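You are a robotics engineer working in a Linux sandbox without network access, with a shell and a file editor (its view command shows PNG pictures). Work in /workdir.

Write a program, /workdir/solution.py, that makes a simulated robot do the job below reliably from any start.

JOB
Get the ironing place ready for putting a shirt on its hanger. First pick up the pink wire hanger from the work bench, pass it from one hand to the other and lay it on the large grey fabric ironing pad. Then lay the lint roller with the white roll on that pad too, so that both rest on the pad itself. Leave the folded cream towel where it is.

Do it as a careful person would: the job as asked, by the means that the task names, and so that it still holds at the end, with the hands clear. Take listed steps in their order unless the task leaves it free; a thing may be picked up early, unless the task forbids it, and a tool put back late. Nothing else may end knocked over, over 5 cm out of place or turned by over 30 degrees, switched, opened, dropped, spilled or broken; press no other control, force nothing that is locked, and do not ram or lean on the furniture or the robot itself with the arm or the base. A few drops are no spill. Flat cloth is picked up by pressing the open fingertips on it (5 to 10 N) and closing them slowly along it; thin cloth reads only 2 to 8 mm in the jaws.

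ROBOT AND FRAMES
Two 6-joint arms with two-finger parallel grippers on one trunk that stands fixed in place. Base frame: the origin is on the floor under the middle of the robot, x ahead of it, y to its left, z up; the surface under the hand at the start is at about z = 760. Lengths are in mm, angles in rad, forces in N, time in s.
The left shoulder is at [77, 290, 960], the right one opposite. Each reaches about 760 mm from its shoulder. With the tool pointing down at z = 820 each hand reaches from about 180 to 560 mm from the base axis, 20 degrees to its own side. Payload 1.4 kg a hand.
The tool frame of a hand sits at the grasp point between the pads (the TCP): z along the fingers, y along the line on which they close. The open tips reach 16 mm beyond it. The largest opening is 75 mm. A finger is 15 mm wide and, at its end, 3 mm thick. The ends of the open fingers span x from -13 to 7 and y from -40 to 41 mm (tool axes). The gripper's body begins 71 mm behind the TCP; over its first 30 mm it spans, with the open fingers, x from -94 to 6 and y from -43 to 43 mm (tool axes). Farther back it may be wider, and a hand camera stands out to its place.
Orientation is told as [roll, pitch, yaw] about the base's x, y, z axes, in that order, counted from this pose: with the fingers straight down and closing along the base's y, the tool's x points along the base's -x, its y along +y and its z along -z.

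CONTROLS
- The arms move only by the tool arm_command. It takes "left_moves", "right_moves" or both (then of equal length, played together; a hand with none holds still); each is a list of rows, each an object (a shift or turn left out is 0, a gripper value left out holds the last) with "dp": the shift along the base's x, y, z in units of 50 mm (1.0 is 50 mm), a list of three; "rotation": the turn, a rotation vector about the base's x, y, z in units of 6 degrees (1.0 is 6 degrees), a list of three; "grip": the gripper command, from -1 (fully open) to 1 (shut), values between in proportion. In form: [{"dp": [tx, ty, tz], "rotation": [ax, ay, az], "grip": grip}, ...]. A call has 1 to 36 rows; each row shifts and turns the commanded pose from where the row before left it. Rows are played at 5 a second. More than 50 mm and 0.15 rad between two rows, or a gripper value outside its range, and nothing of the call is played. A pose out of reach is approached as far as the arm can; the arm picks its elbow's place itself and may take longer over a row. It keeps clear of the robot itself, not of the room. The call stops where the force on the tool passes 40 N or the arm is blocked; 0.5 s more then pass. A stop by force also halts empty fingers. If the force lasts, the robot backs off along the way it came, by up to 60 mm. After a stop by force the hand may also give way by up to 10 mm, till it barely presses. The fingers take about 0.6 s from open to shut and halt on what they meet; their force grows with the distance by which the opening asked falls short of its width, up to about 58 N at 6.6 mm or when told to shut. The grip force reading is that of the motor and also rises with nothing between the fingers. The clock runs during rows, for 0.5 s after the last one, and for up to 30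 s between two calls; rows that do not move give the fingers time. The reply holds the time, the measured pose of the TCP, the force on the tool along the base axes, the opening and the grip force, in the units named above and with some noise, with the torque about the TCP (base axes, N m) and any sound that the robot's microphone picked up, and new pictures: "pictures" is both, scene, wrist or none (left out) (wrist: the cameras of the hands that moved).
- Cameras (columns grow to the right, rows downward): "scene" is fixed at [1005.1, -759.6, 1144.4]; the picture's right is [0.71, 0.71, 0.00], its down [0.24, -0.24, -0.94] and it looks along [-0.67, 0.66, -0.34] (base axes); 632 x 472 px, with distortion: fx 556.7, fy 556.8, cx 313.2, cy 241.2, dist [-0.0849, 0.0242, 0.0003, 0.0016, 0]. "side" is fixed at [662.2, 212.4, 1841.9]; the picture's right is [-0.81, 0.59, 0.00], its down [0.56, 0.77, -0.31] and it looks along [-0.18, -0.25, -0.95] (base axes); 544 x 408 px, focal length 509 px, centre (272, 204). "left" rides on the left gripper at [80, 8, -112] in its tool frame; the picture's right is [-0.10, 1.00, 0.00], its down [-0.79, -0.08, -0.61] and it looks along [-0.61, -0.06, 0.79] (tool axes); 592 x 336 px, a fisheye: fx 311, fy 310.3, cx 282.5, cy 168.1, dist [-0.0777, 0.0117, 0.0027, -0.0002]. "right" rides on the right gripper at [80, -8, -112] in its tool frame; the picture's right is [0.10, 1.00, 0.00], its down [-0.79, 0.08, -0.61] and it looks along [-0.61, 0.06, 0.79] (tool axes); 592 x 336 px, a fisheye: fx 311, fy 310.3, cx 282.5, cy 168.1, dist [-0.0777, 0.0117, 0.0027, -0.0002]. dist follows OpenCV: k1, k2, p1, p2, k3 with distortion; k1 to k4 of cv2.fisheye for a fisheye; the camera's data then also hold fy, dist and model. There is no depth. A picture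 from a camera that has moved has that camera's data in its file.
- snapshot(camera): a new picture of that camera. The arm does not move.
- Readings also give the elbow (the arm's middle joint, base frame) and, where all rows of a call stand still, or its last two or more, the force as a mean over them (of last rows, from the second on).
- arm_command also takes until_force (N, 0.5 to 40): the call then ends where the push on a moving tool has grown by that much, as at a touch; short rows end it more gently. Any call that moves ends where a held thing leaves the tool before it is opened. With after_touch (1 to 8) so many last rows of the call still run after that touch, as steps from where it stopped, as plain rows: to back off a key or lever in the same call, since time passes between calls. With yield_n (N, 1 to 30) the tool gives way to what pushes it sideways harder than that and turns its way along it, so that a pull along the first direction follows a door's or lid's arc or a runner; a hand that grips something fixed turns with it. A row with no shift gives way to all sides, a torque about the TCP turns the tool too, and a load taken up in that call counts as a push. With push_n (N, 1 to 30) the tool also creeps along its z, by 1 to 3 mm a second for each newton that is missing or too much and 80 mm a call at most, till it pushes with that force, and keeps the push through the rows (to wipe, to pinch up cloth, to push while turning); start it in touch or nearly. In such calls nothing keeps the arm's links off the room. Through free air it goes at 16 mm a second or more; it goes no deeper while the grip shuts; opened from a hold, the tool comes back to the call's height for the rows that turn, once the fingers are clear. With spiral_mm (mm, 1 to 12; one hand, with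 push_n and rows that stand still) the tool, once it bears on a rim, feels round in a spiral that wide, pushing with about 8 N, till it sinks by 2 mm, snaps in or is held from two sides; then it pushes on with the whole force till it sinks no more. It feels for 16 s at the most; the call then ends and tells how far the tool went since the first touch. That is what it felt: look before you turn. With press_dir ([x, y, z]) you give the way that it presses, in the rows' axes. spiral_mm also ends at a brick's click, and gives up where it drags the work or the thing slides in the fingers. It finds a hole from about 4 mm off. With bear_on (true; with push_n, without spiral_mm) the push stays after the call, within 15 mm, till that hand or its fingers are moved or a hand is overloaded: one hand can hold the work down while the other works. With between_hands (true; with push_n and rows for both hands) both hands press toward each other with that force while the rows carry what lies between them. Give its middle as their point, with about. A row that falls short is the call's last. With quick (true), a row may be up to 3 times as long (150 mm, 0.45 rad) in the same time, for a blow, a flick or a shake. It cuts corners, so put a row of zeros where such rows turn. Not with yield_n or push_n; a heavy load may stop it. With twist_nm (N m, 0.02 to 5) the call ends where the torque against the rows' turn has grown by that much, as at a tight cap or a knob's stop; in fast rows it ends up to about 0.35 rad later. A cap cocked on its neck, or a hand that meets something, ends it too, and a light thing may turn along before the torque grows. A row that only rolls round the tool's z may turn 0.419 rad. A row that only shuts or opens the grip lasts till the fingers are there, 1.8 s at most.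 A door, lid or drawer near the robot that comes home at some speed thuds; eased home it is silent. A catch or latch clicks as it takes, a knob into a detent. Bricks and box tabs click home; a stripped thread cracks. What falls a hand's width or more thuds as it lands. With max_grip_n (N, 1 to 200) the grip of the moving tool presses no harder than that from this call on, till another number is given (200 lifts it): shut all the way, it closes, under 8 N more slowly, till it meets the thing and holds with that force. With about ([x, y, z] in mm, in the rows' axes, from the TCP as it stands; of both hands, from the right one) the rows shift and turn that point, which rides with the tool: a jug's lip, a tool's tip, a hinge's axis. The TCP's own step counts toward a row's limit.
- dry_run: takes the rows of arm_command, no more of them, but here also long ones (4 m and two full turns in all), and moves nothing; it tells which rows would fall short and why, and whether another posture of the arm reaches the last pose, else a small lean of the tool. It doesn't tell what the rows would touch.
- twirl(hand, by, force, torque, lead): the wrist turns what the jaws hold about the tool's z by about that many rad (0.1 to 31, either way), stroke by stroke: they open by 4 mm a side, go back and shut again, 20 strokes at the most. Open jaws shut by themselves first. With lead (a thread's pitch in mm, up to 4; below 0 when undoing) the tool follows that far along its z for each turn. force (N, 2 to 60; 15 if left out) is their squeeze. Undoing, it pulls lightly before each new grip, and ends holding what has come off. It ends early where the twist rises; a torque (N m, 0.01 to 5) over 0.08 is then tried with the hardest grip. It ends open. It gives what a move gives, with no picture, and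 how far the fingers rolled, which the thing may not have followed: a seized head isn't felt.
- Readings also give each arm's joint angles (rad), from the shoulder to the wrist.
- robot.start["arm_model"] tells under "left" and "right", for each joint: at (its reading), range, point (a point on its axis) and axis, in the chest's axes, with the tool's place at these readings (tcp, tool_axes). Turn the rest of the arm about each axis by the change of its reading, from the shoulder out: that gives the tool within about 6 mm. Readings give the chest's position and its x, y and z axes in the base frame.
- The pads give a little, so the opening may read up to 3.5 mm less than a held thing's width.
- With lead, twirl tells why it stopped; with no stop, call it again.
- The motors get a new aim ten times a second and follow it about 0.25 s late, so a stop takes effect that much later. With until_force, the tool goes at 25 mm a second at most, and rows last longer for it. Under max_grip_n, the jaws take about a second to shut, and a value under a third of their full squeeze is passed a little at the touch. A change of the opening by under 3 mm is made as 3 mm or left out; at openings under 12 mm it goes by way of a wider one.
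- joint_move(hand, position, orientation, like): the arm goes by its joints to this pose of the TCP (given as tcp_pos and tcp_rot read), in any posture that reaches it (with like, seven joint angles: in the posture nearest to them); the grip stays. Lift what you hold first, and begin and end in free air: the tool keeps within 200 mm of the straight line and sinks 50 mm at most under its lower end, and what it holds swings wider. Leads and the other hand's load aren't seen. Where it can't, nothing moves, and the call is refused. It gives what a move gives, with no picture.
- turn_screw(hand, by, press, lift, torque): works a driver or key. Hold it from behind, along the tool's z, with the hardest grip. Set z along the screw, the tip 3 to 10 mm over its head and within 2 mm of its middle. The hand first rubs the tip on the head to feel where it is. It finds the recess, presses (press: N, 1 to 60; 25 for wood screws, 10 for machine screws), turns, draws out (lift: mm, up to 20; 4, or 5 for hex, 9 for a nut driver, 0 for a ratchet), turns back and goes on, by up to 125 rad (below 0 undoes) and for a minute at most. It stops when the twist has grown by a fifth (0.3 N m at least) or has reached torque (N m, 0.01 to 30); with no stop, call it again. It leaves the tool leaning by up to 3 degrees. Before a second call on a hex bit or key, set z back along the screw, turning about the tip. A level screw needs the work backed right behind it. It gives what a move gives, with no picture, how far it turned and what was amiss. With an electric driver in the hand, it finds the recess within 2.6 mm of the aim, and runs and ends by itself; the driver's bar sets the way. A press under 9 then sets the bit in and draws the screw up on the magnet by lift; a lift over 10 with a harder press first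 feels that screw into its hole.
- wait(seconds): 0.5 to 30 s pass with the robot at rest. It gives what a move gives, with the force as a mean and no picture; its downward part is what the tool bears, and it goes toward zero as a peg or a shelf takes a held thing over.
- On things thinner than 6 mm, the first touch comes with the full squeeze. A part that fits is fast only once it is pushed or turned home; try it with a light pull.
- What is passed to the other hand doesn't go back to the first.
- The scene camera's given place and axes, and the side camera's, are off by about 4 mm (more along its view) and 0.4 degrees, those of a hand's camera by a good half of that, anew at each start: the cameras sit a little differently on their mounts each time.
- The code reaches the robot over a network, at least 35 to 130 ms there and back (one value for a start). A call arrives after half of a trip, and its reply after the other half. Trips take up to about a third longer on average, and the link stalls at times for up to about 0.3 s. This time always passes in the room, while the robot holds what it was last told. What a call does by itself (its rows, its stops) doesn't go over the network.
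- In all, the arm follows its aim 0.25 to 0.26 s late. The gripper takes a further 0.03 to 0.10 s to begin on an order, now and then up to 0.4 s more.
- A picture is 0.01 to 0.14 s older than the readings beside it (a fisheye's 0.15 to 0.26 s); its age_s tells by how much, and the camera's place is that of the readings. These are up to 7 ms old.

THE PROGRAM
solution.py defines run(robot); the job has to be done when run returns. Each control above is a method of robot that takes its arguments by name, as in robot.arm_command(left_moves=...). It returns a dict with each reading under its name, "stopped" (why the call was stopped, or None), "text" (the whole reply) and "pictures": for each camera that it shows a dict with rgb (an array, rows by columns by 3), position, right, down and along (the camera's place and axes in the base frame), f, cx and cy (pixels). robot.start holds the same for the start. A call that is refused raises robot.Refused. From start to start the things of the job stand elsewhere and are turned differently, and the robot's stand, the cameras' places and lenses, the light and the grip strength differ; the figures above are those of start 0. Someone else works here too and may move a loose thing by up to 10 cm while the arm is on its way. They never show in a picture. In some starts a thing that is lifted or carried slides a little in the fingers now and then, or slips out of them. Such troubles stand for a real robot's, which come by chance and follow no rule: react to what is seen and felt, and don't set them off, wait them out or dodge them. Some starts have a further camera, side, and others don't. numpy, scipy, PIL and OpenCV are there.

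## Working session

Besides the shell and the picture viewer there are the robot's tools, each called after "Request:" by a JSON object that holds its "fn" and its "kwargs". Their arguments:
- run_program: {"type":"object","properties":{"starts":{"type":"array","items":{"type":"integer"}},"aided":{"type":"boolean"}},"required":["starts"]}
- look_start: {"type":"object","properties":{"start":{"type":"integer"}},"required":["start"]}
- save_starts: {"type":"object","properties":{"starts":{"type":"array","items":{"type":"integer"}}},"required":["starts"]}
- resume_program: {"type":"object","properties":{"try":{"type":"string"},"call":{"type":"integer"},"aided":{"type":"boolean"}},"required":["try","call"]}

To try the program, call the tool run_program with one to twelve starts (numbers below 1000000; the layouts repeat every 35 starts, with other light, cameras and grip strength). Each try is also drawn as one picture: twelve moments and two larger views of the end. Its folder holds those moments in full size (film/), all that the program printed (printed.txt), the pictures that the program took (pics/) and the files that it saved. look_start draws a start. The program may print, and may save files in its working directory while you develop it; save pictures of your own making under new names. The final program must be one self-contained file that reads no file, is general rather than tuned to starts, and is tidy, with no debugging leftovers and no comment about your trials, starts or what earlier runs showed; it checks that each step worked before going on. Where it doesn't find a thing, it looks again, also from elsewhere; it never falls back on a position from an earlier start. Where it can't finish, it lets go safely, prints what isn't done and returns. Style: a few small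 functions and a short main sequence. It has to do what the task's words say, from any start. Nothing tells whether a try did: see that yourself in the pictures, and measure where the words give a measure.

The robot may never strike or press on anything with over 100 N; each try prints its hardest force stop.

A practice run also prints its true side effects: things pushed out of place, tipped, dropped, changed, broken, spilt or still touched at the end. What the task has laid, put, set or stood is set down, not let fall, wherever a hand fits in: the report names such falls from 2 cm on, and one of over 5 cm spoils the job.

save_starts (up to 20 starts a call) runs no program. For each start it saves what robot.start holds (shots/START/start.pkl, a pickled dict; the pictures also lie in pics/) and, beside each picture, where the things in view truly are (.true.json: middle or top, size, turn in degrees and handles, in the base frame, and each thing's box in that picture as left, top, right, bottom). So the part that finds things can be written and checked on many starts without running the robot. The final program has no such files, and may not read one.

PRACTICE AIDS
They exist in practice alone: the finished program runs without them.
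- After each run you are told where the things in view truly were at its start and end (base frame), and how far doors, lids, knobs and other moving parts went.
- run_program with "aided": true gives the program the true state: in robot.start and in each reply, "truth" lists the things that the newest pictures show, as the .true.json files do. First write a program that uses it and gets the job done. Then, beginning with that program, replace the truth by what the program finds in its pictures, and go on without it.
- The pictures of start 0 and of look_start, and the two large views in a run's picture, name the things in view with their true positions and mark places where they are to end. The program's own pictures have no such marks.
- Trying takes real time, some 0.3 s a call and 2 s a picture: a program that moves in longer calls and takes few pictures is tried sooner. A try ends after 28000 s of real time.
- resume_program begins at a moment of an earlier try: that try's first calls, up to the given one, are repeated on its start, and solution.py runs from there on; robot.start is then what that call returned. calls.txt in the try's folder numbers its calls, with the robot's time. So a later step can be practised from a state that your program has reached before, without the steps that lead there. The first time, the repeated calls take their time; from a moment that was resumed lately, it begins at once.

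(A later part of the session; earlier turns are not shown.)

View /workdir/v/a.png

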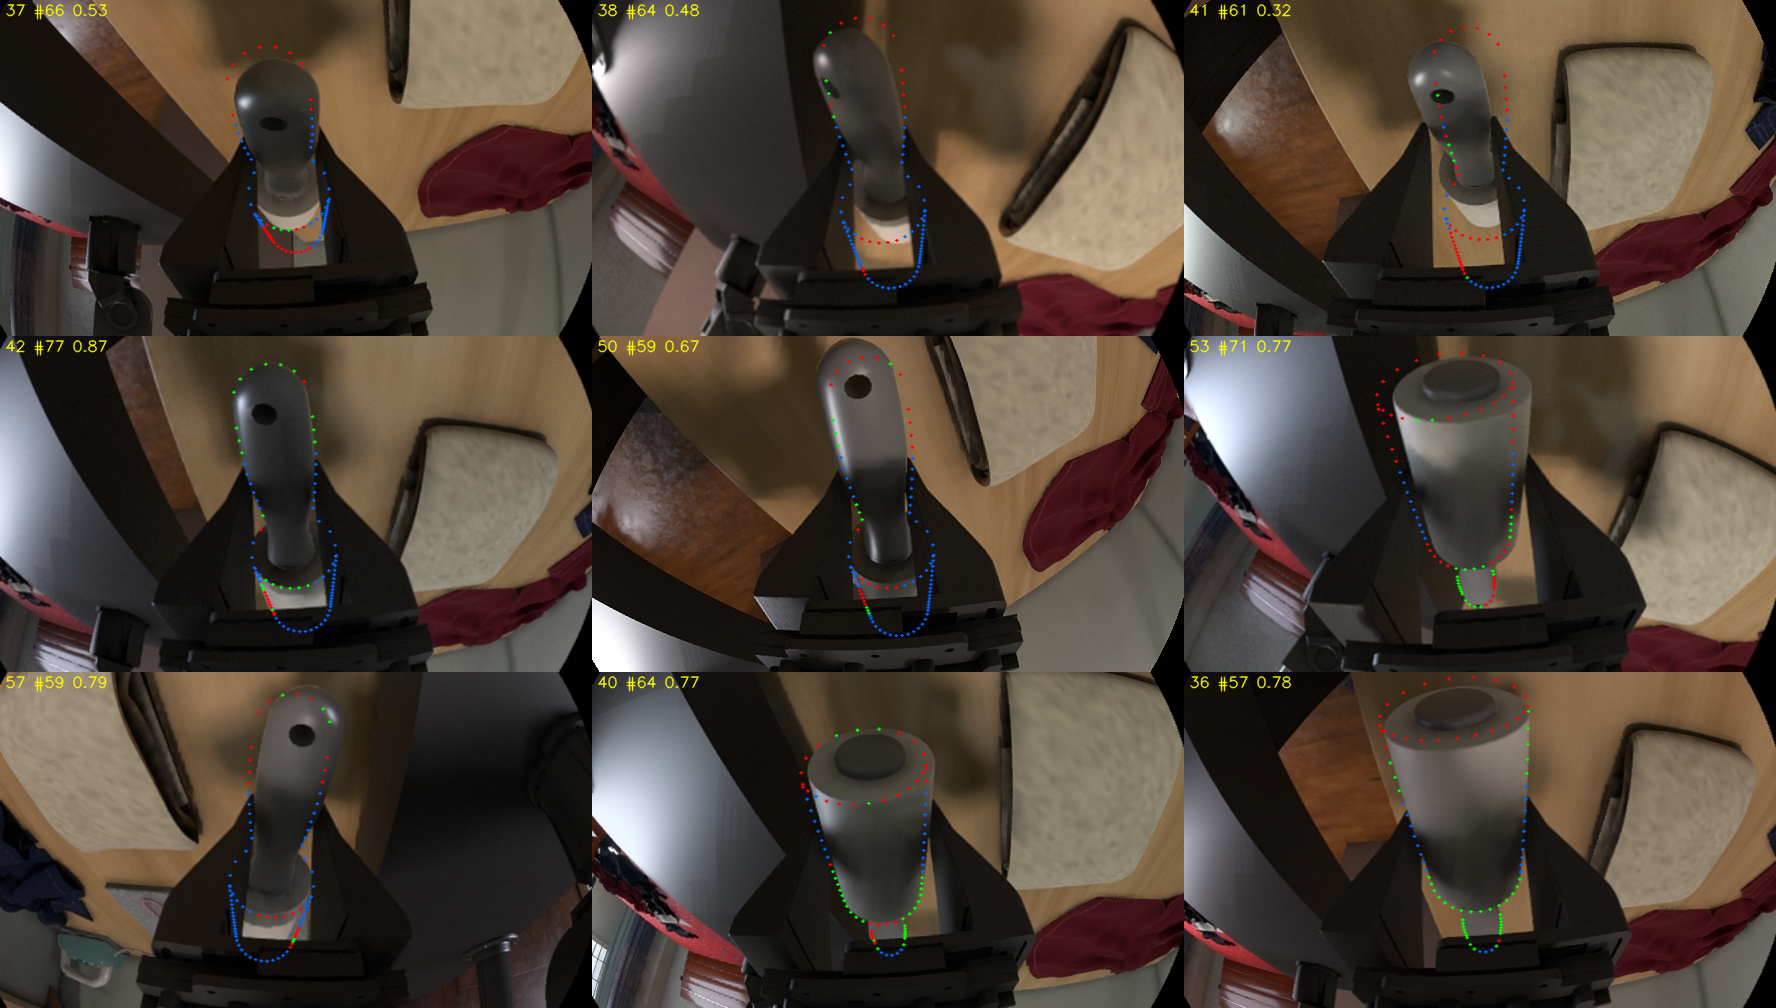

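```bash
cd /workdir && cat build.sh && cat src/a_head.py && cat src/b_see.py
```

```text
#!/bin/bash
cd /workdir
if [ "$1" = final ]; then cat src/a_head.py src/b_see.py src/c_hand.py src/d_job.py > solution.py
else cat src/a_head.py src/b_see.py src/c_hand.py src/d_job.py src/z_dev.py $1 > solution.py; fi
python3 -c "import ast;ast.parse(open('solution.py').read())" && wc -l solution.py
"""Pass the pink wire hanger from hand to hand and lay it on the ironing pad, then lay the lint roller beside it.

Poses are 4 x 4 matrices in the base frame (mm). Things are found by fitting their outline to a picture.
A pose fitted in a hand's picture shares that hand's reading error, so the hand is steered by it directly.
"""
import itertools
from types import SimpleNamespace

import cv2
import numpy as np
from scipy.ndimage import gaussian_filter
from scipy.spatial import cKDTree
from scipy.spatial.transform import Rotation

BENCH_Z = 760.0
WORK_AREA = (160, -650, 735), (780, 550, 980)  # opposite corners
CLEAR_Z = 890.0  # a hand at this height passes over all that lies on the bench
HOVER, LIFT = 100.0, 80.0
MEETING = (380.0, 35.0, 890.0)  # where the hanger changes hands
LEANS, ROLLS = (8, 15, 22, 30), (-30, -20, -10, 0, 10, 20)
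SURE, VERY_SURE = 0.62, 0.72  # share of a thing's outline that a picture must confirm
LOOKOUTS = {"left": [((230, 280, 990), -90), ((300, 130, 980), -90), ((330, 20, 950), -90), ((300, 250, 980), 0)],
            "right": [((240, -470, 990), 45), ((300, -330, 980), 90), ((330, -150, 950), 90), ((300, -300, 980), 0)]}
UP = np.array([0.0, 0.0, 1.0])


class Setback(Exception):
    """Something went wrong that another try may mend."""


class Unfinished(Exception):
    """A step could not be done."""


# ---------------------------------------------------------------- geometry

def shift(x=0.0, y=0.0, z=0.0):
    pose = np.eye(4)
    pose[:3, 3] = x, y, z
    return pose


def turn(axis, degrees):
    pose = np.eye(4)
    pose[:3, :3] = Rotation.from_euler(axis, degrees, degrees=True).as_matrix()
    return pose


def apply(pose, points):
    return np.asarray(points, float) @ pose[:3, :3].T + pose[:3, 3]


def nudged(pose, step):
    """The pose shifted by step[:3] and turned about its own origin by step[3:], in base axes."""
    new = shift(*(pose[:3, 3] + step[:3]))
    new[:3, :3] = Rotation.from_rotvec(step[3:]).as_matrix() @ pose[:3, :3]
    return new


def step_between(start, end):
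    return np.r_[end[:3, 3] - start[:3, 3], Rotation.from_matrix(end[:3, :3] @ start[:3, :3].T).as_rotvec()]


def apart(a, b):
    """How far two poses differ, counting a degree as about two millimetres."""
    return np.linalg.norm(step_between(a, b) * (1, 1, 1, 100, 100, 100))


def heading(pose):
    return np.degrees(np.arctan2(-pose[0, 1], pose[1, 1]))


def unit(vectors):
    return vectors / (np.linalg.norm(vectors, axis=-1, keepdims=True) + 1e-9)


def along_line(corners, spacing):
    """Points about `spacing` apart on a flat polyline, and the line's direction at each."""
    corners = np.c_[np.asarray(corners, float), np.zeros(len(corners))]
    points, directions = [], []
    for a, b in zip(corners, corners[1:]):
        count = max(1, round(np.linalg.norm(b - a) / spacing))
        points.append(a + np.outer((np.arange(count) + 0.5) / count, b - a))
        directions.append(np.tile(unit(b - a), (count, 1)))
    return np.vstack(points), np.vstack(directions)


# ---------------------------------------------------------------- pictures

WOOD = (0.23, -0.36)


class View:
    """A picture as log colours (red/green, blue/green, brightness), balanced on the bench's wood."""

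    def __init__(self, picture, tool=None, opening=0.0):
        self.camera, self.tool = picture, tool
        self.eye = np.asarray(picture["position"], float)
        self.axes = np.array([picture[k] for k in ("right", "down", "along")], float)
        rgb = cv2.GaussianBlur(np.asarray(picture["rgb"], np.float32), (0, 0), 0.7) + 4
        red, green, blue = np.moveaxis(np.log(rgb), 2, 0)
        self.colour = np.dstack([red - green, blue - green, np.log(rgb.mean(2))])
        self.colour -= wood_colour(self.colour) - (*WOOD, 0)
        self.clear = np.ones(red.shape, np.uint8)
        if tool is not None:
            self.mask_gripper(opening / 2)

    def mask(self, corners):
        cv2.fillConvexPoly(self.clear, cv2.convexHull(self.project(corners).astype(np.int32)), 0)

    def mask_gripper(self, half):
        finger = [(x, half + y, z) for xs, ys, z in (((9, -13), (-2, 5), 18), ((9, -45), (-2, 29), -62))
                  for x in xs for y in ys]
        body = [(x, y, z) for x, z in ((-12, -62), (-70, -58), (0, -92)) for y in (-64, -20, 20, 64)]
        for part in (np.array(finger), np.array(finger) * (1, -1, 1), body):
            self.mask(apply(self.tool, part))
        rows, columns = np.indices(self.clear.shape)
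        self.clear[np.hypot(columns - self.camera["cx"], rows - self.camera["cy"]) > 0.97 * self.camera["f"]] = 0

    def project(self, points):
        camera = self.camera
        x, y, z = np.moveaxis((points - self.eye) @ self.axes.T, -1, 0)
        k = np.r_[camera["dist"], 0] if camera.get("dist") is not None else np.zeros(5)
        radius = np.hypot(x, y) + 1e-9
        angle = np.arctan2(radius, z)
        if camera.get("model") == "fisheye":
            scale = angle * np.polyval([k[3], k[2], k[1], k[0], 1], angle ** 2) / radius
            u, v = x * scale, y * scale
        else:
            scale = np.tan(np.minimum(angle, 1.1)) / radius
            x, y = x * scale, y * scale
            r2 = x * x + y * y
            radial = np.polyval([k[4], k[1], k[0], 1], r2)
            u = x * radial + 2 * k[2] * x * y + k[3] * (r2 + 2 * x * x)
            v = y * radial + 2 * k[3] * x * y + k[2] * (r2 + 2 * y * y)
        return np.stack([camera["f"] * u + camera["cx"], camera.get("fy", camera["f"]) * v + camera["cy"]], -1)

    @staticmethod
    def sample(image, pixels):
        pixels = pixels.astype(np.float32)
        return cv2.remap(image.astype(np.float32), pixels[..., 0], pixels[..., 1], cv2.INTER_LINEAR)

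    def shows(self, pixels):
        return self.sample(self.clear, pixels) > 0.99


def ramp(value, low, high):
    return np.clip((value - low) / (high - low), 0, 1)


def likeness(colour, chroma, spread):
    return ramp(np.hypot(colour[..., 0] - chroma[0], colour[..., 1] - chroma[1]), spread, 0)


def wood_colour(colour):
    """The wood's colour in this picture, approached from the warm side so that cream cloth isn't taken for it."""
    pixels = colour[::3, ::3].reshape(-1, 3)
    wood = np.array([0.27, -0.42, 4.7])
    for spread in (0.15, 0.1, 0.1, 0.08, 0.08):
        alike = (likeness(pixels, wood, spread) > 0) & (pixels[:, 2] > 4.2)
        if alike.mean() > 0.005:
            wood = np.median(pixels[alike], 0)
    return wood


def pinkness(colour):
    return likeness(colour, (0.45, 0.03), 0.6) * ramp(colour[..., 2], -1.8, -1.1)


def greyness(colour):
    return ramp(likeness(colour, (0.02, -0.03), 1), 0.72, 0.88) * ramp(colour[..., 2], -1.8, -1.2)


def woodness(colour):
    return ramp(colour[..., 0] - colour[..., 1], 0, 0.7)


def patch(xs, ys):
    return np.array([(x, y, 0.0) for x in xs for y in ys])


# ---------------------------------------------------------------- the things
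# layers(): pairs of a map of the picture and the flat set of points that should lie on it, for the search.
# outline(): points, directions and wire radius as seen from `eye`, for the fine fit.
# cue(): how well the colours on, just inside and just outside of the outline agree with the thing.

class Hanger:
    """Origin at the middle of the bar, x toward the hook, y along the bar."""
    name = "hanger"
    levels = (BENCH_Z + 10, BENCH_Z + 35, BENCH_Z + 58)
    slack = (20.0, 0.12)
    size, cell, turn_step, unseen = 215, 3.0, 4, 0.05
    radius = 2.6
    half = [(0, 183), (2.2, 194), (10.7, 200), (22, 197.8), (32, 185.7), (91.5, 50), (120, 0)]
    hook = [(120, 0), (140, 0), (172.5, 22), (184.5, 23), (196, 16.5), (202.5, 4), (200, -10.5), (189, -21), (174, -22)]
    frame = [(x, -y) for x, y in half[::-1]] + half
    points, directions = map(np.vstack, zip(along_line(frame, 6), along_line(hook, 6)))
    clips = patch((-22,), (-135, -110, 110, 135))

    @staticmethod
    def sites(hands, pose):
        way = np.sign(pose[1, 1])
        if hands[0].sign < 0:
            return [(-155 * way, 32, 1, 0), (-75 * way, 32, 5, 3), (-30 * way, 32, 5, 4)]
        return [(30 * way, 32, 5, 0), (75 * way, 32, 5, 1), (155 * way, 32, 5, 2), (-30 * way, 32, 5, 2)]

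    @staticmethod
    def thickness(along):
        return 3.5

    def layers(self, view):
        pink = pinkness(view.colour)
        width = 9 if view.tool is None else 23
        ridge = cv2.morphologyEx(pink, cv2.MORPH_TOPHAT, np.ones((width, width), np.uint8))
        return [(cv2.dilate(ramp(ridge, 0.06, 0.3) * ramp(pink, 0.4, 0.6), np.ones((3, 3), np.uint8)), self.points)]

    def outline(self, eye):
        return self.points, self.directions, self.radius

    @staticmethod
    def cue(on, inside, outside):
        return (pinkness(on) - np.maximum(pinkness(inside), pinkness(outside))) / 0.2


class Pad:
    """Origin at the middle of the top face, y along the long side."""
    name = "pad"
    levels = (BENCH_Z + 14,)
    slack = (0.0, 0.0)
    size, cell, turn_step, unseen = 290, 5.0, 5, 0.4
    half_size = np.array([158.5, 188.5])
    corners = half_size * [(1, 1), (-1, 1), (-1, -1), (1, -1), (1, 1)]
    points, directions = along_line(corners, 10)

    def layers(self, view):
        inside = patch(np.linspace(-140, 140, 9), np.linspace(-170, 170, 9))
        return [(greyness(view.colour), inside), (ramp(woodness(view.colour), 0.4, 0.7), self.points * 1.12)]

    def outline(self, eye):
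        faces_eye = np.sum(np.cross(self.directions, UP) * (eye - self.points), 1) > 0
        return self.points - np.outer(faces_eye, 12 * UP), self.directions, 0.0

    @staticmethod
    def cue(on, inside, outside):
        return (woodness(outside) - woodness(inside)) / 0.43 * (woodness(inside) < 0.5)


class Roller:
    """Origin at the middle of its axis, y toward the end of the handle."""
    name = "roller"
    levels = (BENCH_Z + 26, BENCH_Z + 40)
    slack = (6.0, 0.03)
    size, cell, turn_step, unseen = 135, 4.0, 8, 0.25
    radius, roll = 25.3, (-107.0, -6.0)
    handle = (-4, 8, 22, 45, 65, 95), (15.0, 12.5, 11.5, 13.3, 14.5, 13.5)
    points = patch((0,), range(-105, 106, 10))
    hull = np.array([(r * np.cos(a), y, r * np.sin(a)) for y, r in ((-109, 28), (-55, 28), (-4, 28), (110, 17))
                     for a in np.arange(12) * np.pi / 6])

    @staticmethod
    def sites(hands, pose):
        return [(45, 52, 5, 0), (70, 52, 5, 1), (-45, 72, 7, 0), (-75, 72, 7, 1),
                (45, 38, 6, 1.5), (70, 40, 6, 2.5), (-45, 63, 8, 2)]

    def thickness(self, along):
        return 2 * (self.radius if along < 0 else np.interp(along, *self.handle))

    def layers(self, view):
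        grey, light = greyness(view.colour), view.colour[..., 2]
        ground = np.maximum(ramp(woodness(view.colour), 0.5, 0.7), 0.8 * grey * ramp(light, 0.15, -0.05))
        beside = np.vstack([patch((-64, -42, 42, 64), range(-100, -10, 16)), patch((-48, -30, 30, 48), range(20, 110, 16))])
        return [(grey * (0.3 + 0.7 * ramp(light, -0.05, 0.2)), patch((-14, 0, 14), range(-95, -15, 8))),
                (grey * (0.4 + 0.6 * ramp(light, 0.15, -0.1)), patch((0,), range(15, 100, 6))), (ground, beside)]

    def outline(self, eye):
        distance = np.hypot(eye[0], eye[2])
        axis, toward = np.array([0.0, 1.0, 0.0]), eye * (1, 0, 1) / distance
        sideways = np.cross(axis, toward)

        def surface(y, radius, angle):
            return y * axis + radius * (np.cos(angle) * toward + np.sin(angle) * sideways)

        def flank(ys, radii, way):
            return [surface(y, r, way * np.arccos(min(r / distance, 0.95))) for y, r in zip(ys, radii)][::way]

        def rim(y, way):
            edge = np.arccos(min(self.radius / distance, 0.95))
            return [surface(y, self.radius, way * angle) for angle in np.linspace(edge, -edge, 14)]

        def cap(y, way):
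            edge = np.arccos(min(self.radius / distance, 0.95))
            return [surface(y, self.radius, way * angle) for angle in np.linspace(edge, 2 * np.pi - edge, 10)]

        roll = np.linspace(*self.roll, 16), [self.radius] * 16
        handle = np.r_[6:96:6], np.interp(np.r_[6:96:6], *self.handle)
        outward = unit(np.cross(eye - 95 * axis, sideways))
        tip = [95 * axis + 13.5 * (np.cos(a) * sideways + np.sin(a) * outward) for a in np.linspace(0.2, np.pi - 0.2, 8)]
        lines = [flank(*handle, 1), tip, flank(*handle, -1),
                 flank(*roll, 1), rim(self.roll[1], 1), flank(*roll, -1), rim(self.roll[0], -1)]
        lines += [cap(y, way) for y, way in zip(self.roll, (-1, 1)) if way * (eye[1] - y) > 0]
        points = np.vstack([(np.array(line[1:]) + line[:-1]) / 2 for line in lines])
        directions = unit(np.vstack([np.diff(line, axis=0) for line in lines]))
        crossing = points + (eye - points) * ((self.roll[1] - points[:, 1]) / (eye[1] - points[:, 1] + 1e-6))[:, None]
        handle_on_roll = (points[:, 1] > 0) & (np.hypot(crossing[:, 0], crossing[:, 2]) < self.radius + 3)
        rim_on_handle = (np.abs(points[:, 1] - self.roll[1]) < 0.1) & (np.abs(points @ sideways) < 14)
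        rim_on_handle &= (points @ toward < 0) | (eye[1] > 4 * distance)
        keep = ~(handle_on_roll | rim_on_handle)
        return points[keep], directions[keep], 0.0

    @staticmethod
    def cue(on, inside, outside):
        step = outside - inside
        warmer = step[..., 0] - step[..., 1]
        contrast = np.tanh(np.hypot(step[..., 2], warmer) / 0.13)
        return (0.6 * contrast + 0.4 * ramp(warmer, 0.05, 0.35)) * (1 - 0.7 * ramp(woodness(inside), 0.45, 0.75))


HANGER, PAD, ROLLER = Hanger(), Pad(), Roller()


# ---------------------------------------------------------------- finding a thing in a picture

def in_work_area(points):
    return np.all((points > WORK_AREA[0]) & (points < WORK_AREA[1]), -1)


def search(thing, view, layers, plane, reach, turns, count):
    """The best template matches in the given plane, within `reach` of its origin."""
    ticks = np.arange(-(reach + thing.size), reach + thing.size + 1, thing.cell)
    grid = np.stack(np.meshgrid(ticks, ticks, [0.0], indexing="ij"), -1)[:, :, 0]
    pixels = view.project(apply(plane, grid))
    seen, half = view.shows(pixels), int(thing.size / thing.cell)

    def match(flat, points, angle):
        kernel = np.zeros((2 * half + 1, 2 * half + 1), np.float32)
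        cells = np.round(apply(turn("z", angle), points) / thing.cell).astype(int) + half
        np.add.at(kernel, (cells[:, 0], cells[:, 1]), 1 / len(points))
        return cv2.matchTemplate(flat, kernel, cv2.TM_CCORR)

    scores, seeds = in_work_area(apply(plane, grid[half:-half, half:-half])), []
    for image, points in layers:
        flat = cv2.GaussianBlur(np.where(seen, view.sample(image, pixels), np.float32(thing.unseen)), (0, 0), 1.2)
        scores = scores * np.array([match(flat, points, angle) for angle in turns])
    for _ in range(count):
        k, i, j = np.unravel_index(scores.argmax(), scores.shape)
        seeds.append(plane @ shift(ticks[i + half], ticks[j + half]) @ turn("z", turns[k]))
        alike = np.abs((np.array(turns) - turns[k] + 180) % 360 - 180) < 20
        scores[alike, max(i - 10, 0):i + 11, max(j - 10, 0):j + 11] = -np.inf
    return seeds


def trace(thing, view, pose, span):
    """Look across the expected outline, `span` pixels each way, for the real one."""
    points, directions, radius = thing.outline(apply(np.linalg.inv(pose), view.eye))
    places = apply(pose, points)
    pixels = view.project(places)
    normals = unit(view.project(apply(pose, points + directions)) - pixels)[:, ::-1] * (-1, 1)
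    flank = 1.8 + 1.15 * radius * view.camera["f"] / np.linalg.norm(places - view.eye, axis=1)
    offsets = np.arange(-span, span + 0.1, 0.5)

    def across(side):
        return pixels[:, None] + normals[:, None] * (offsets + side * flank[:, None])[..., None]

    cue = thing.cue(*(view.sample(view.colour, across(side)) for side in (0, -1, 1)))
    cue = gaussian_filter(cue * view.shows(across(-1)) * view.shows(across(1)), (0, 1.2))
    best = np.argmax(cue * (1 - 0.4 * (offsets / span) ** 2), 1)
    peak = cue[np.arange(len(cue)), best]
    near = np.abs(offsets - offsets[best, None]) <= flank[:, None]
    top = np.clip(cue - 0.7 * peak[:, None], 0, None) * near
    offset = top @ offsets / (top.sum(1) + 1e-9)
    seen = view.shows(across(-1))[:, 2 * span] & view.shows(across(1))[:, 2 * span]
    return SimpleNamespace(points=points, normals=normals, pixels=pixels + normals * offset[:, None], offset=offset,
                           strength=np.clip(peak * 2.5 - 0.5, 0, 1), seen=seen)


def fit(thing, view, layers, seed):
    """Refine a pose on the picture, keeping near the seed's height and tilt where the picture says little."""
    height, tilt = 5.0, 0.01
    if view.tool is not None:
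        height, tilt = 10 + 0.05 * np.linalg.norm(seed[:2, 3] - view.tool[:2, 3]), 0.05
    spread = np.r_[60, 60, np.hypot(height, thing.slack[0]), [np.hypot(tilt, thing.slack[1])] * 2, 0.3]
    probes = np.diag([0.1] * 3 + [0.001] * 3)
    pose = seed
    for span in (16, 12, 8, 5, 4, 3) if view.tool is not None else (9, 6, 4, 3, 3):
        edge = trace(thing, view, pose, span)

        def misses(candidate):
            return np.sum((view.project(apply(candidate, edge.points)) - edge.pixels) * edge.normals, 1)

        slopes = np.array([(misses(nudged(pose, p)) - misses(pose)) / p.sum() for p in probes]).T
        for scale in (0.6 * span, 0.3 * span, 0.2 * span):
            miss = misses(pose)
            weighted = slopes.T * edge.strength / (1 + (miss / max(scale, 1.0)) ** 2) ** 2 / (2 + 0.3 * span) ** 2
            information = weighted @ slopes + np.diag(spread ** -2.0)
            pose = nudged(pose, -np.linalg.solve(information, weighted @ miss + step_between(seed, pose) / spread ** 2))
    edge = trace(thing, view, pose, 4)
    support = edge.strength * edge.seen * np.exp(-(edge.offset / 2) ** 2)
    strain = np.sum((step_between(seed, pose) / spread) ** 2)
    score = support.sum() / max(edge.seen.sum(), 0.3 * len(support)) * np.exp(-max(strain - 9, 0) / 30)
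    score *= in_work_area(pose[:3, 3])
    for image, points in layers:
        pixels = view.project(apply(pose, points))[None]
        seen = view.shows(pixels)
        score *= ramp((view.sample(image, pixels)[seen].sum() + 0.3) / (seen.sum() + 1), 0, 0.3)
    return SimpleNamespace(pose=pose, score=score, seen=edge.seen.mean(), view=view,
                           error=np.sqrt(np.diag(np.linalg.inv(information))))


def locate(thing, view, guess=None, reach=560):
    """The best fit of the thing in this view: within reach of the guess, or anywhere on the bench."""
    layers = thing.layers(view)
    if guess is not None:
        turns = np.arange(-3, 4) * thing.turn_step if reach < 100 else np.arange(-40, 41, thing.turn_step)
        seeds = [guess] + search(thing, view, layers, guess, reach, turns, 3)
    else:
        turns = np.arange(-90, 90, thing.turn_step) if thing is PAD else np.arange(-180, 180, thing.turn_step)
        seeds = [seed for z in thing.levels for seed in search(thing, view, layers, shift(450, 0, z), reach, turns, 4)]
    fits = [fit(thing, view, layers, seed) for seed in seeds]
    for _ in range(3):
        best = max(fits, key=lambda found: found.score * found.seen ** 0.3)
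        fits.append(fit(thing, view, layers, best.pose))
    return best
```

```bash
cd /workdir && cat src/c_hand.py && cat src/d_job.py
```

```text
# ---------------------------------------------------------------- the hands

DOWN = np.diag([-1.0, 1.0, -1.0, 1.0])
STILL = [{}, {}]


def tool_pose(position, degrees):
    return shift(*position) @ turn("xyz", degrees) @ DOWN


def tool_angles(tool):
    return Rotation.from_matrix((tool @ DOWN)[:3, :3]).as_euler("xyz", degrees=True)


def backed(tool, distance, height=0):
    """The tool backed away along its fingers by this distance, and further till it is this high."""
    return tool @ shift(z=-max(distance, (height - tool[2, 3]) / max(-tool[2, 2], 0.5)))


def rows_through(poses, stride=25, swing=6):
    """Rows along straight lines through the poses. Yaw changes evenly, so the wrist stays within its range."""
    marks = [np.r_[pose[:3, 3], tool_angles(pose)] for pose in poses]
    path = [poses[0]]
    for a, b in zip(marks, marks[1:]):
        count = 1 + int(max(np.linalg.norm((b - a)[:3]) / stride, np.linalg.norm((b - a)[3:]) / swing))
        path += [tool_pose(mark[:3], mark[3:]) for mark in np.linspace(a, b, count + 1)[1:]]
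    return [{"dp": list(step[:3] / 50), "rotation": list(np.degrees(step[3:]) / 6)}
            for step in map(step_between, path, path[1:])]


class Hand:
    """One arm with its camera. `load` is the thing that it holds, `held` that thing's pose in the tool frame."""

    def __init__(self, rig, side):
        self.rig, self.side, self.sign = rig, side, 1 if side == "left" else -1
        self.load = self.held = None
        self.lookouts = [tool_pose(place, (0, 0, yaw)) for place, yaw in LOOKOUTS[side]]

    @property
    def pose(self):
        readings = self.rig.readings
        return tool_pose(readings[f"{self.side}_tcp_pos"], np.degrees(readings[f"{self.side}_tcp_rot"]))

    @property
    def width(self):
        return self.rig.readings[f"{self.side}_width"]

    def play(self, rows, **options):
        """Play the rows; False if they were stopped. Raises where either hand has lost its load."""
        for first in range(0, len(rows), 36):
            reply = self.rig.robot.arm_command(**{f"{self.side}_moves": rows[first:first + 36]}, **options)
            self.rig.readings.update(reply)
            self.rig.check_loads()
            if reply["stopped"]:
                return False
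        return True

    def can_reach(self, *poses):
        reply = self.rig.robot.dry_run(**{f"{self.side}_moves": rows_through([self.pose, *poses], 200, 45)})
        return "would fall short" not in reply["text"]

    def move(self, goal, within=8):
        """Go to the pose, taking up what the soft joints leave of the way; False if it stays far off."""
        for _ in range(4):
            if apart(self.pose, goal) > within:
                self.play(rows_through([self.pose, goal]) + STILL)
        return apart(self.pose, goal) < within + 15

    def creep_down(self, seconds):
        """Sink till the hand or its load presses lightly on something; True if it had hardly any way to go."""
        height = self.pose[2, 3]
        self.play([{}] * round(5 * seconds), push_n=3, press_dir=[0, 0, -1])
        return height - self.pose[2, 3] < 3 * seconds

    def open(self, opening):
        self.load = None
        if abs(self.width - opening) > 3:
            self.play([{"grip": 1 - opening / 37.5}] * 3)

    def shut(self):
        self.play([{"grip": 1}] * 4)

    def withdraw(self, height=CLEAR_Z):
        self.move(backed(self.pose, 0, height), within=20)

    def park(self):
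        self.withdraw(self.lookouts[0][2, 3] - 30)
        self.move(self.lookouts[0], within=25)

    def look(self):
        picture = self.rig.robot.snapshot(camera=self.side)["pictures"][self.side]
        return View(picture, self.pose, self.width)


class Rig:
    """The robot's hands, its latest readings, and where each thing was last seen."""

    def __init__(self, robot):
        self.robot, self.readings, self.places = robot, dict(robot.start), {}
        self.fixed_cameras = [name for name in ("side", "scene") if name in robot.start["pictures"]]
        self.left, self.right = self.hands = Hand(self, "left"), Hand(self, "right")

    def check_loads(self):
        for hand in self.hands:
            if hand.load and hand.width < 1.5:
                thing, hand.load = hand.load, None
                del self.places[thing]
                raise Setback(f"the {thing.name} slipped out of the {hand.side} hand")

    def views(self, first):
        """Ever new views of the bench: from the given hand, the fixed cameras, then the free hands' lookouts."""
        if first:
            yield first.look()
        for name in self.fixed_cameras:
            yield View(self.robot.snapshot(camera=name)["pictures"][name])
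        for lookouts in zip(*(hand.lookouts for hand in self.hands)):
            for hand, other, lookout in zip(self.hands, self.hands[::-1], lookouts):
                if not hand.load and not other.load:
                    other.park()
                    hand.withdraw()
                    hand.move(lookout, within=25)
                    yield hand.look()

    def spot(self, thing, view):
        """The thing's pose if this view shows it well, looking first where it was last seen."""
        last = self.places.get(thing)
        for guess, reach in ((last, 45), (last, 140), (None, 560)) if last is not None else ((None, 560),):
            found = locate(thing, view, guess, reach)
            expected = reach < 100 and view.tool is not None
            if found.score > (SURE if expected else VERY_SURE) and found.seen > (0.18 if expected else 0.5):
                self.places[thing] = found.pose
                return found.pose
        return None

    def find(self, *things, first=None):
        """The things' poses, all from one view."""
        for view in self.views(first):
            poses = list(itertools.takewhile(lambda pose: pose is not None, (self.spot(t, view) for t in things)))
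            if len(poses) == len(things):
                return poses
        raise Setback(f"no view shows the {' with the '.join(thing.name for thing in things)}")


# ---------------------------------------------------------------- taking and laying

def tool_on(pose, grip):
    """The tool's pose for a grip on a thing: across its axis, leaning along it and rolled about it."""
    site = shift(*apply(pose, (0, grip.along, 0))) @ turn("z", (heading(pose) + 90) % 180 - 90)
    sign = grip.hand.sign
    return site @ turn("y", grip.roll) @ turn("zx", (-90 * sign, -grip.lean * sign)) @ DOWN @ shift(z=-grip.short)


def strain(tool, grip):
    """Grows as a pose nears the end of the arm's reach, of its wrist's turn, or the plate that the arms stand on."""
    x, y = apply(tool, (0, 0, -260))[:2] - (60, 300 * grip.hand.sign)
    twist = abs(tool_angles(tool)[2] - np.degrees(np.arctan2(y, x)))
    nearest_x = 200 + grip.opening / 2 - grip.roll
    return max(np.hypot(x, y) - 430, 0) / 15 + max(twist - 108, 0) / 3 + max(nearest_x - tool[0, 3], 0) / 4


def choose_grip(hands, thing, pose, sites, goal):
    """The easiest grip with which one of the hands reaches the thing and can bring it to goal(pose)."""
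    options, carry = [], goal(pose) @ np.linalg.inv(pose)
    for hand, (along, opening, short, cost), lean, roll in itertools.product(hands, sites, LEANS, ROLLS):
        grip = SimpleNamespace(hand=hand, along=along, opening=opening, short=short, lean=lean, roll=roll)
        if thing is ROLLER and hand.sign * pose[1, 1] * along < 0:
            if lean > 15 or 0 < along < 60:
                continue
            cost += 1.5
        tools = tool_on(pose, grip), carry @ tool_on(pose, grip)
        cost += abs(lean - 15) / 10 + abs(roll) / 10 + sum(strain(tool, grip) for tool in tools)
        options.append((cost, grip, tools))
    for _, grip, tools in sorted(options, key=lambda option: option[0])[:50]:
        grip.hand.open(grip.opening)
        if grip.hand.can_reach(*[p for tool in tools for p in (backed(tool, HOVER), tool, shift(z=LIFT) @ tool)]):
            return grip
    raise Setback(f"the {thing.name} is out of reach")


def close_in(rig, thing, grip):
    """Steer toward the thing by the hand's own camera; False if it is not quite where it was thought to be."""
    hand = grip.hand
    for distance, height, allowed in ((HOVER, CLEAR_Z - 15, 40), (40, 0, 12)):
        aim = tool_on(rig.places[thing], grip)
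        hand.move(backed(aim, distance, height), within=distance / 8)
        pose = rig.spot(thing, hand.look())
        if pose is None:
            raise Setback(f"the {hand.side} hand doesn't see the {thing.name}")
        if apart(aim, tool_on(pose, grip)) > allowed or not hand.can_reach(tool_on(pose, grip)):
            hand.move(backed(aim, HOVER), within=20)
            return False
    return True


def take(rig, hands, thing, sites, goal):
    """Grip the thing with one of the hands, and return that hand."""
    for _ in range(6):
        grip = choose_grip(hands, thing, rig.places[thing], sites, goal)
        hand = grip.hand
        for other in rig.hands:
            if other is not hand and not other.load:
                other.park()
        hand.withdraw()
        if close_in(rig, thing, grip):
            break
    else:
        raise Setback(f"the {thing.name} doesn't stay in one place")
    tool = tool_on(rig.places[thing], grip)
    hand.move(tool @ shift(z=-30), within=4)
    for _ in range(3):
        if hand.play(rows_through([hand.pose, tool], 8) + STILL, until_force=10):
            break
        if apart(hand.pose, tool) < 20:
            hand.creep_down(1)
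            break
    hand.shut()
    if abs(hand.width - thing.thickness(grip.along)) > 1.5 + 0.15 * thing.thickness(grip.along):
        hand.open(grip.opening)
        raise Setback(f"the {hand.side} hand missed the {thing.name}")
    hand.load, hand.held, hand.opening = thing, np.linalg.inv(hand.pose) @ rig.places[thing], grip.opening
    return hand


def check_hold(rig, hand):
    """Look how the load sits in the fingers now, and return the view."""
    view, expected = hand.look(), hand.pose @ hand.held
    found = locate(hand.load, view, expected, 45)
    if found.score > SURE:
        hand.held = np.linalg.inv(hand.pose) @ found.pose
    rig.places[hand.load] = hand.pose @ hand.held
    return view


def pick_up(rig, hands, thing, goal):
    """Find the thing on the bench, lift it, and return the hand that holds it."""
    for hand in hands:
        if hand.load is thing:
            return hand
    rig.find(thing)
    hand = take(rig, hands, thing, thing.sites(hands, rig.places[thing]), goal)
    hand.move(shift(z=LIFT) @ hand.pose, within=20)
    check_hold(rig, hand)
    return hand


def set_down(rig, hand, goal, landmarks):
    """Lower the load onto the pad at goal(pose), steering by the landmarks; let go and back away."""
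    thing = hand.load

    def aim():
        return goal(hand.pose @ hand.held) @ np.linalg.inv(hand.held)

    for _ in range(3):
        hover = shift(z=LIFT) @ aim()
        hand.move(hover, within=12)
        view = check_hold(rig, hand)
        if thing is ROLLER:
            view.mask(apply(rig.places[ROLLER], ROLLER.hull))
        for landmark in landmarks:
            rig.spot(landmark, view)
        if apart(hover, shift(z=LIFT) @ aim()) < 20:
            break
    hand.move(shift(z=30) @ aim(), within=5)
    if not any(hand.creep_down(seconds) for seconds in (2.4, 1, 1, 1, 1)):
        raise Setback(f"the {thing.name} doesn't touch down")
    rig.places[thing] = hand.pose @ hand.held
    hand.open(hand.opening)
    hand.withdraw(CLEAR_Z + 30)


# ---------------------------------------------------------------- the job

def nearest(poses, pose):
    return max(poses, key=lambda option: option[:3, 1] @ pose[:3, 1])


def either_way(pose):
    return pose, pose @ turn("z", 180)


def room_for_roller(pad, hanger):
    """The roller's poses on the pad that keep clear of the hanger and the edges, and how clear."""
    wire = cKDTree(apply(np.linalg.inv(pad) @ hanger, np.vstack([HANGER.points, HANGER.clips]))[:, :2])
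    along = np.arange(-95, 96, 10.0)
    radius = np.where(along < 0, ROLLER.radius, 14)
    spots = np.array(list(itertools.product(range(-130, 131, 10), range(-160, 161, 10), range(-177, 180, 6))), float)
    angle = np.radians(spots[:, 2:])
    axis = np.dstack([spots[:, :1] - along * np.sin(angle), spots[:, 1:2] + along * np.cos(angle)])
    to_edge = (PAD.half_size - np.abs(axis)).min(2) - radius
    to_wire = wire.query(axis, distance_upper_bound=90)[0] - radius - 10
    return spots, np.minimum(to_edge, to_wire).min(1)


def rests_on_pad(thing, pose, pad):
    on_pad = np.linalg.inv(pad) @ pose
    points = apply(on_pad, thing.points)
    inside = np.all(np.abs(points[:, :2]) < PAD.half_size + 5, 1)
    return inside.mean() > 0.9 and np.abs(points[:, 2] - thing.radius).max() < 25


def pass_hanger(rig):
    def meeting(pose):
        return nearest(either_way(shift(*MEETING)), pose)

    right = pick_up(rig, [rig.right], HANGER, meeting)
    right.move(meeting(right.pose @ right.held) @ np.linalg.inv(right.held), within=15)
    check_hold(rig, right)
    held_at = apply(np.linalg.inv(right.held), (0, 0, 0))[1]
    sites = [site for site in HANGER.sites([rig.left], rig.places[HANGER]) if abs(site[0] - held_at) > 170]
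    take(rig, [rig.left], HANGER, sites, lambda pose: hanger_goal(rig, pose))
    right.open(40)


def hanger_goal(rig, pose):
    return nearest([pad @ shift(-36, -8, HANGER.radius) @ turn("z", 33) for pad in either_way(rig.places[PAD])], pose)


def lay_hanger(rig):
    def goal(pose):
        return hanger_goal(rig, pose)

    rig.right.park()
    set_down(rig, pick_up(rig, [rig.left], HANGER, goal), goal, [PAD])
    if not rests_on_pad(HANGER, *rig.find(HANGER, PAD, first=rig.left)):
        raise Setback("the hanger doesn't rest on the pad")


def lay_roller(rig):
    hanger, pad = rig.find(HANGER, PAD, first=rig.left)
    spots, clearance = room_for_roller(pad, hanger)

    def goal(pose):
        swing = np.abs((spots[:, 2] + heading(pad) - heading(pose) + 180) % 360 - 180)
        x, y, angle = spots[np.argmax(np.minimum(clearance, 25) - swing / 15 - 100 * (swing > 80))]
        beside_hanger = np.linalg.inv(hanger) @ pad @ shift(x, y, ROLLER.radius) @ turn("z", angle)
        return rig.places[HANGER] @ beside_hanger

    hand = pick_up(rig, rig.hands, ROLLER, goal)
    set_down(rig, hand, goal, [HANGER])
    roller, hanger, pad = rig.find(ROLLER, HANGER, PAD, first=hand)
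    gap = cKDTree(apply(hanger, HANGER.points)).query(apply(roller, ROLLER.points) - ROLLER.radius * UP)[0].min()
    if gap < 18 or not rests_on_pad(ROLLER, roller, pad):
        raise Setback("the roller doesn't rest on the pad itself")


def persist(step, rig, tries=5):
    for _ in range(tries):
        try:
            return step(rig)
        except Setback as setback:
            print(f"Setback: {setback}.")
            for hand in rig.hands:
                if not hand.load:
                    hand.withdraw()
    raise Unfinished(step.__name__)


def run(robot):
    rig = Rig(robot)
    try:
        rig.find(PAD)
        for step in (pass_hanger, lay_hanger, lay_roller):
            persist(step, rig)
    except Unfinished as left_over:
        print(f"Not done: {left_over}")
    for hand in rig.hands:
        hand.park()
```

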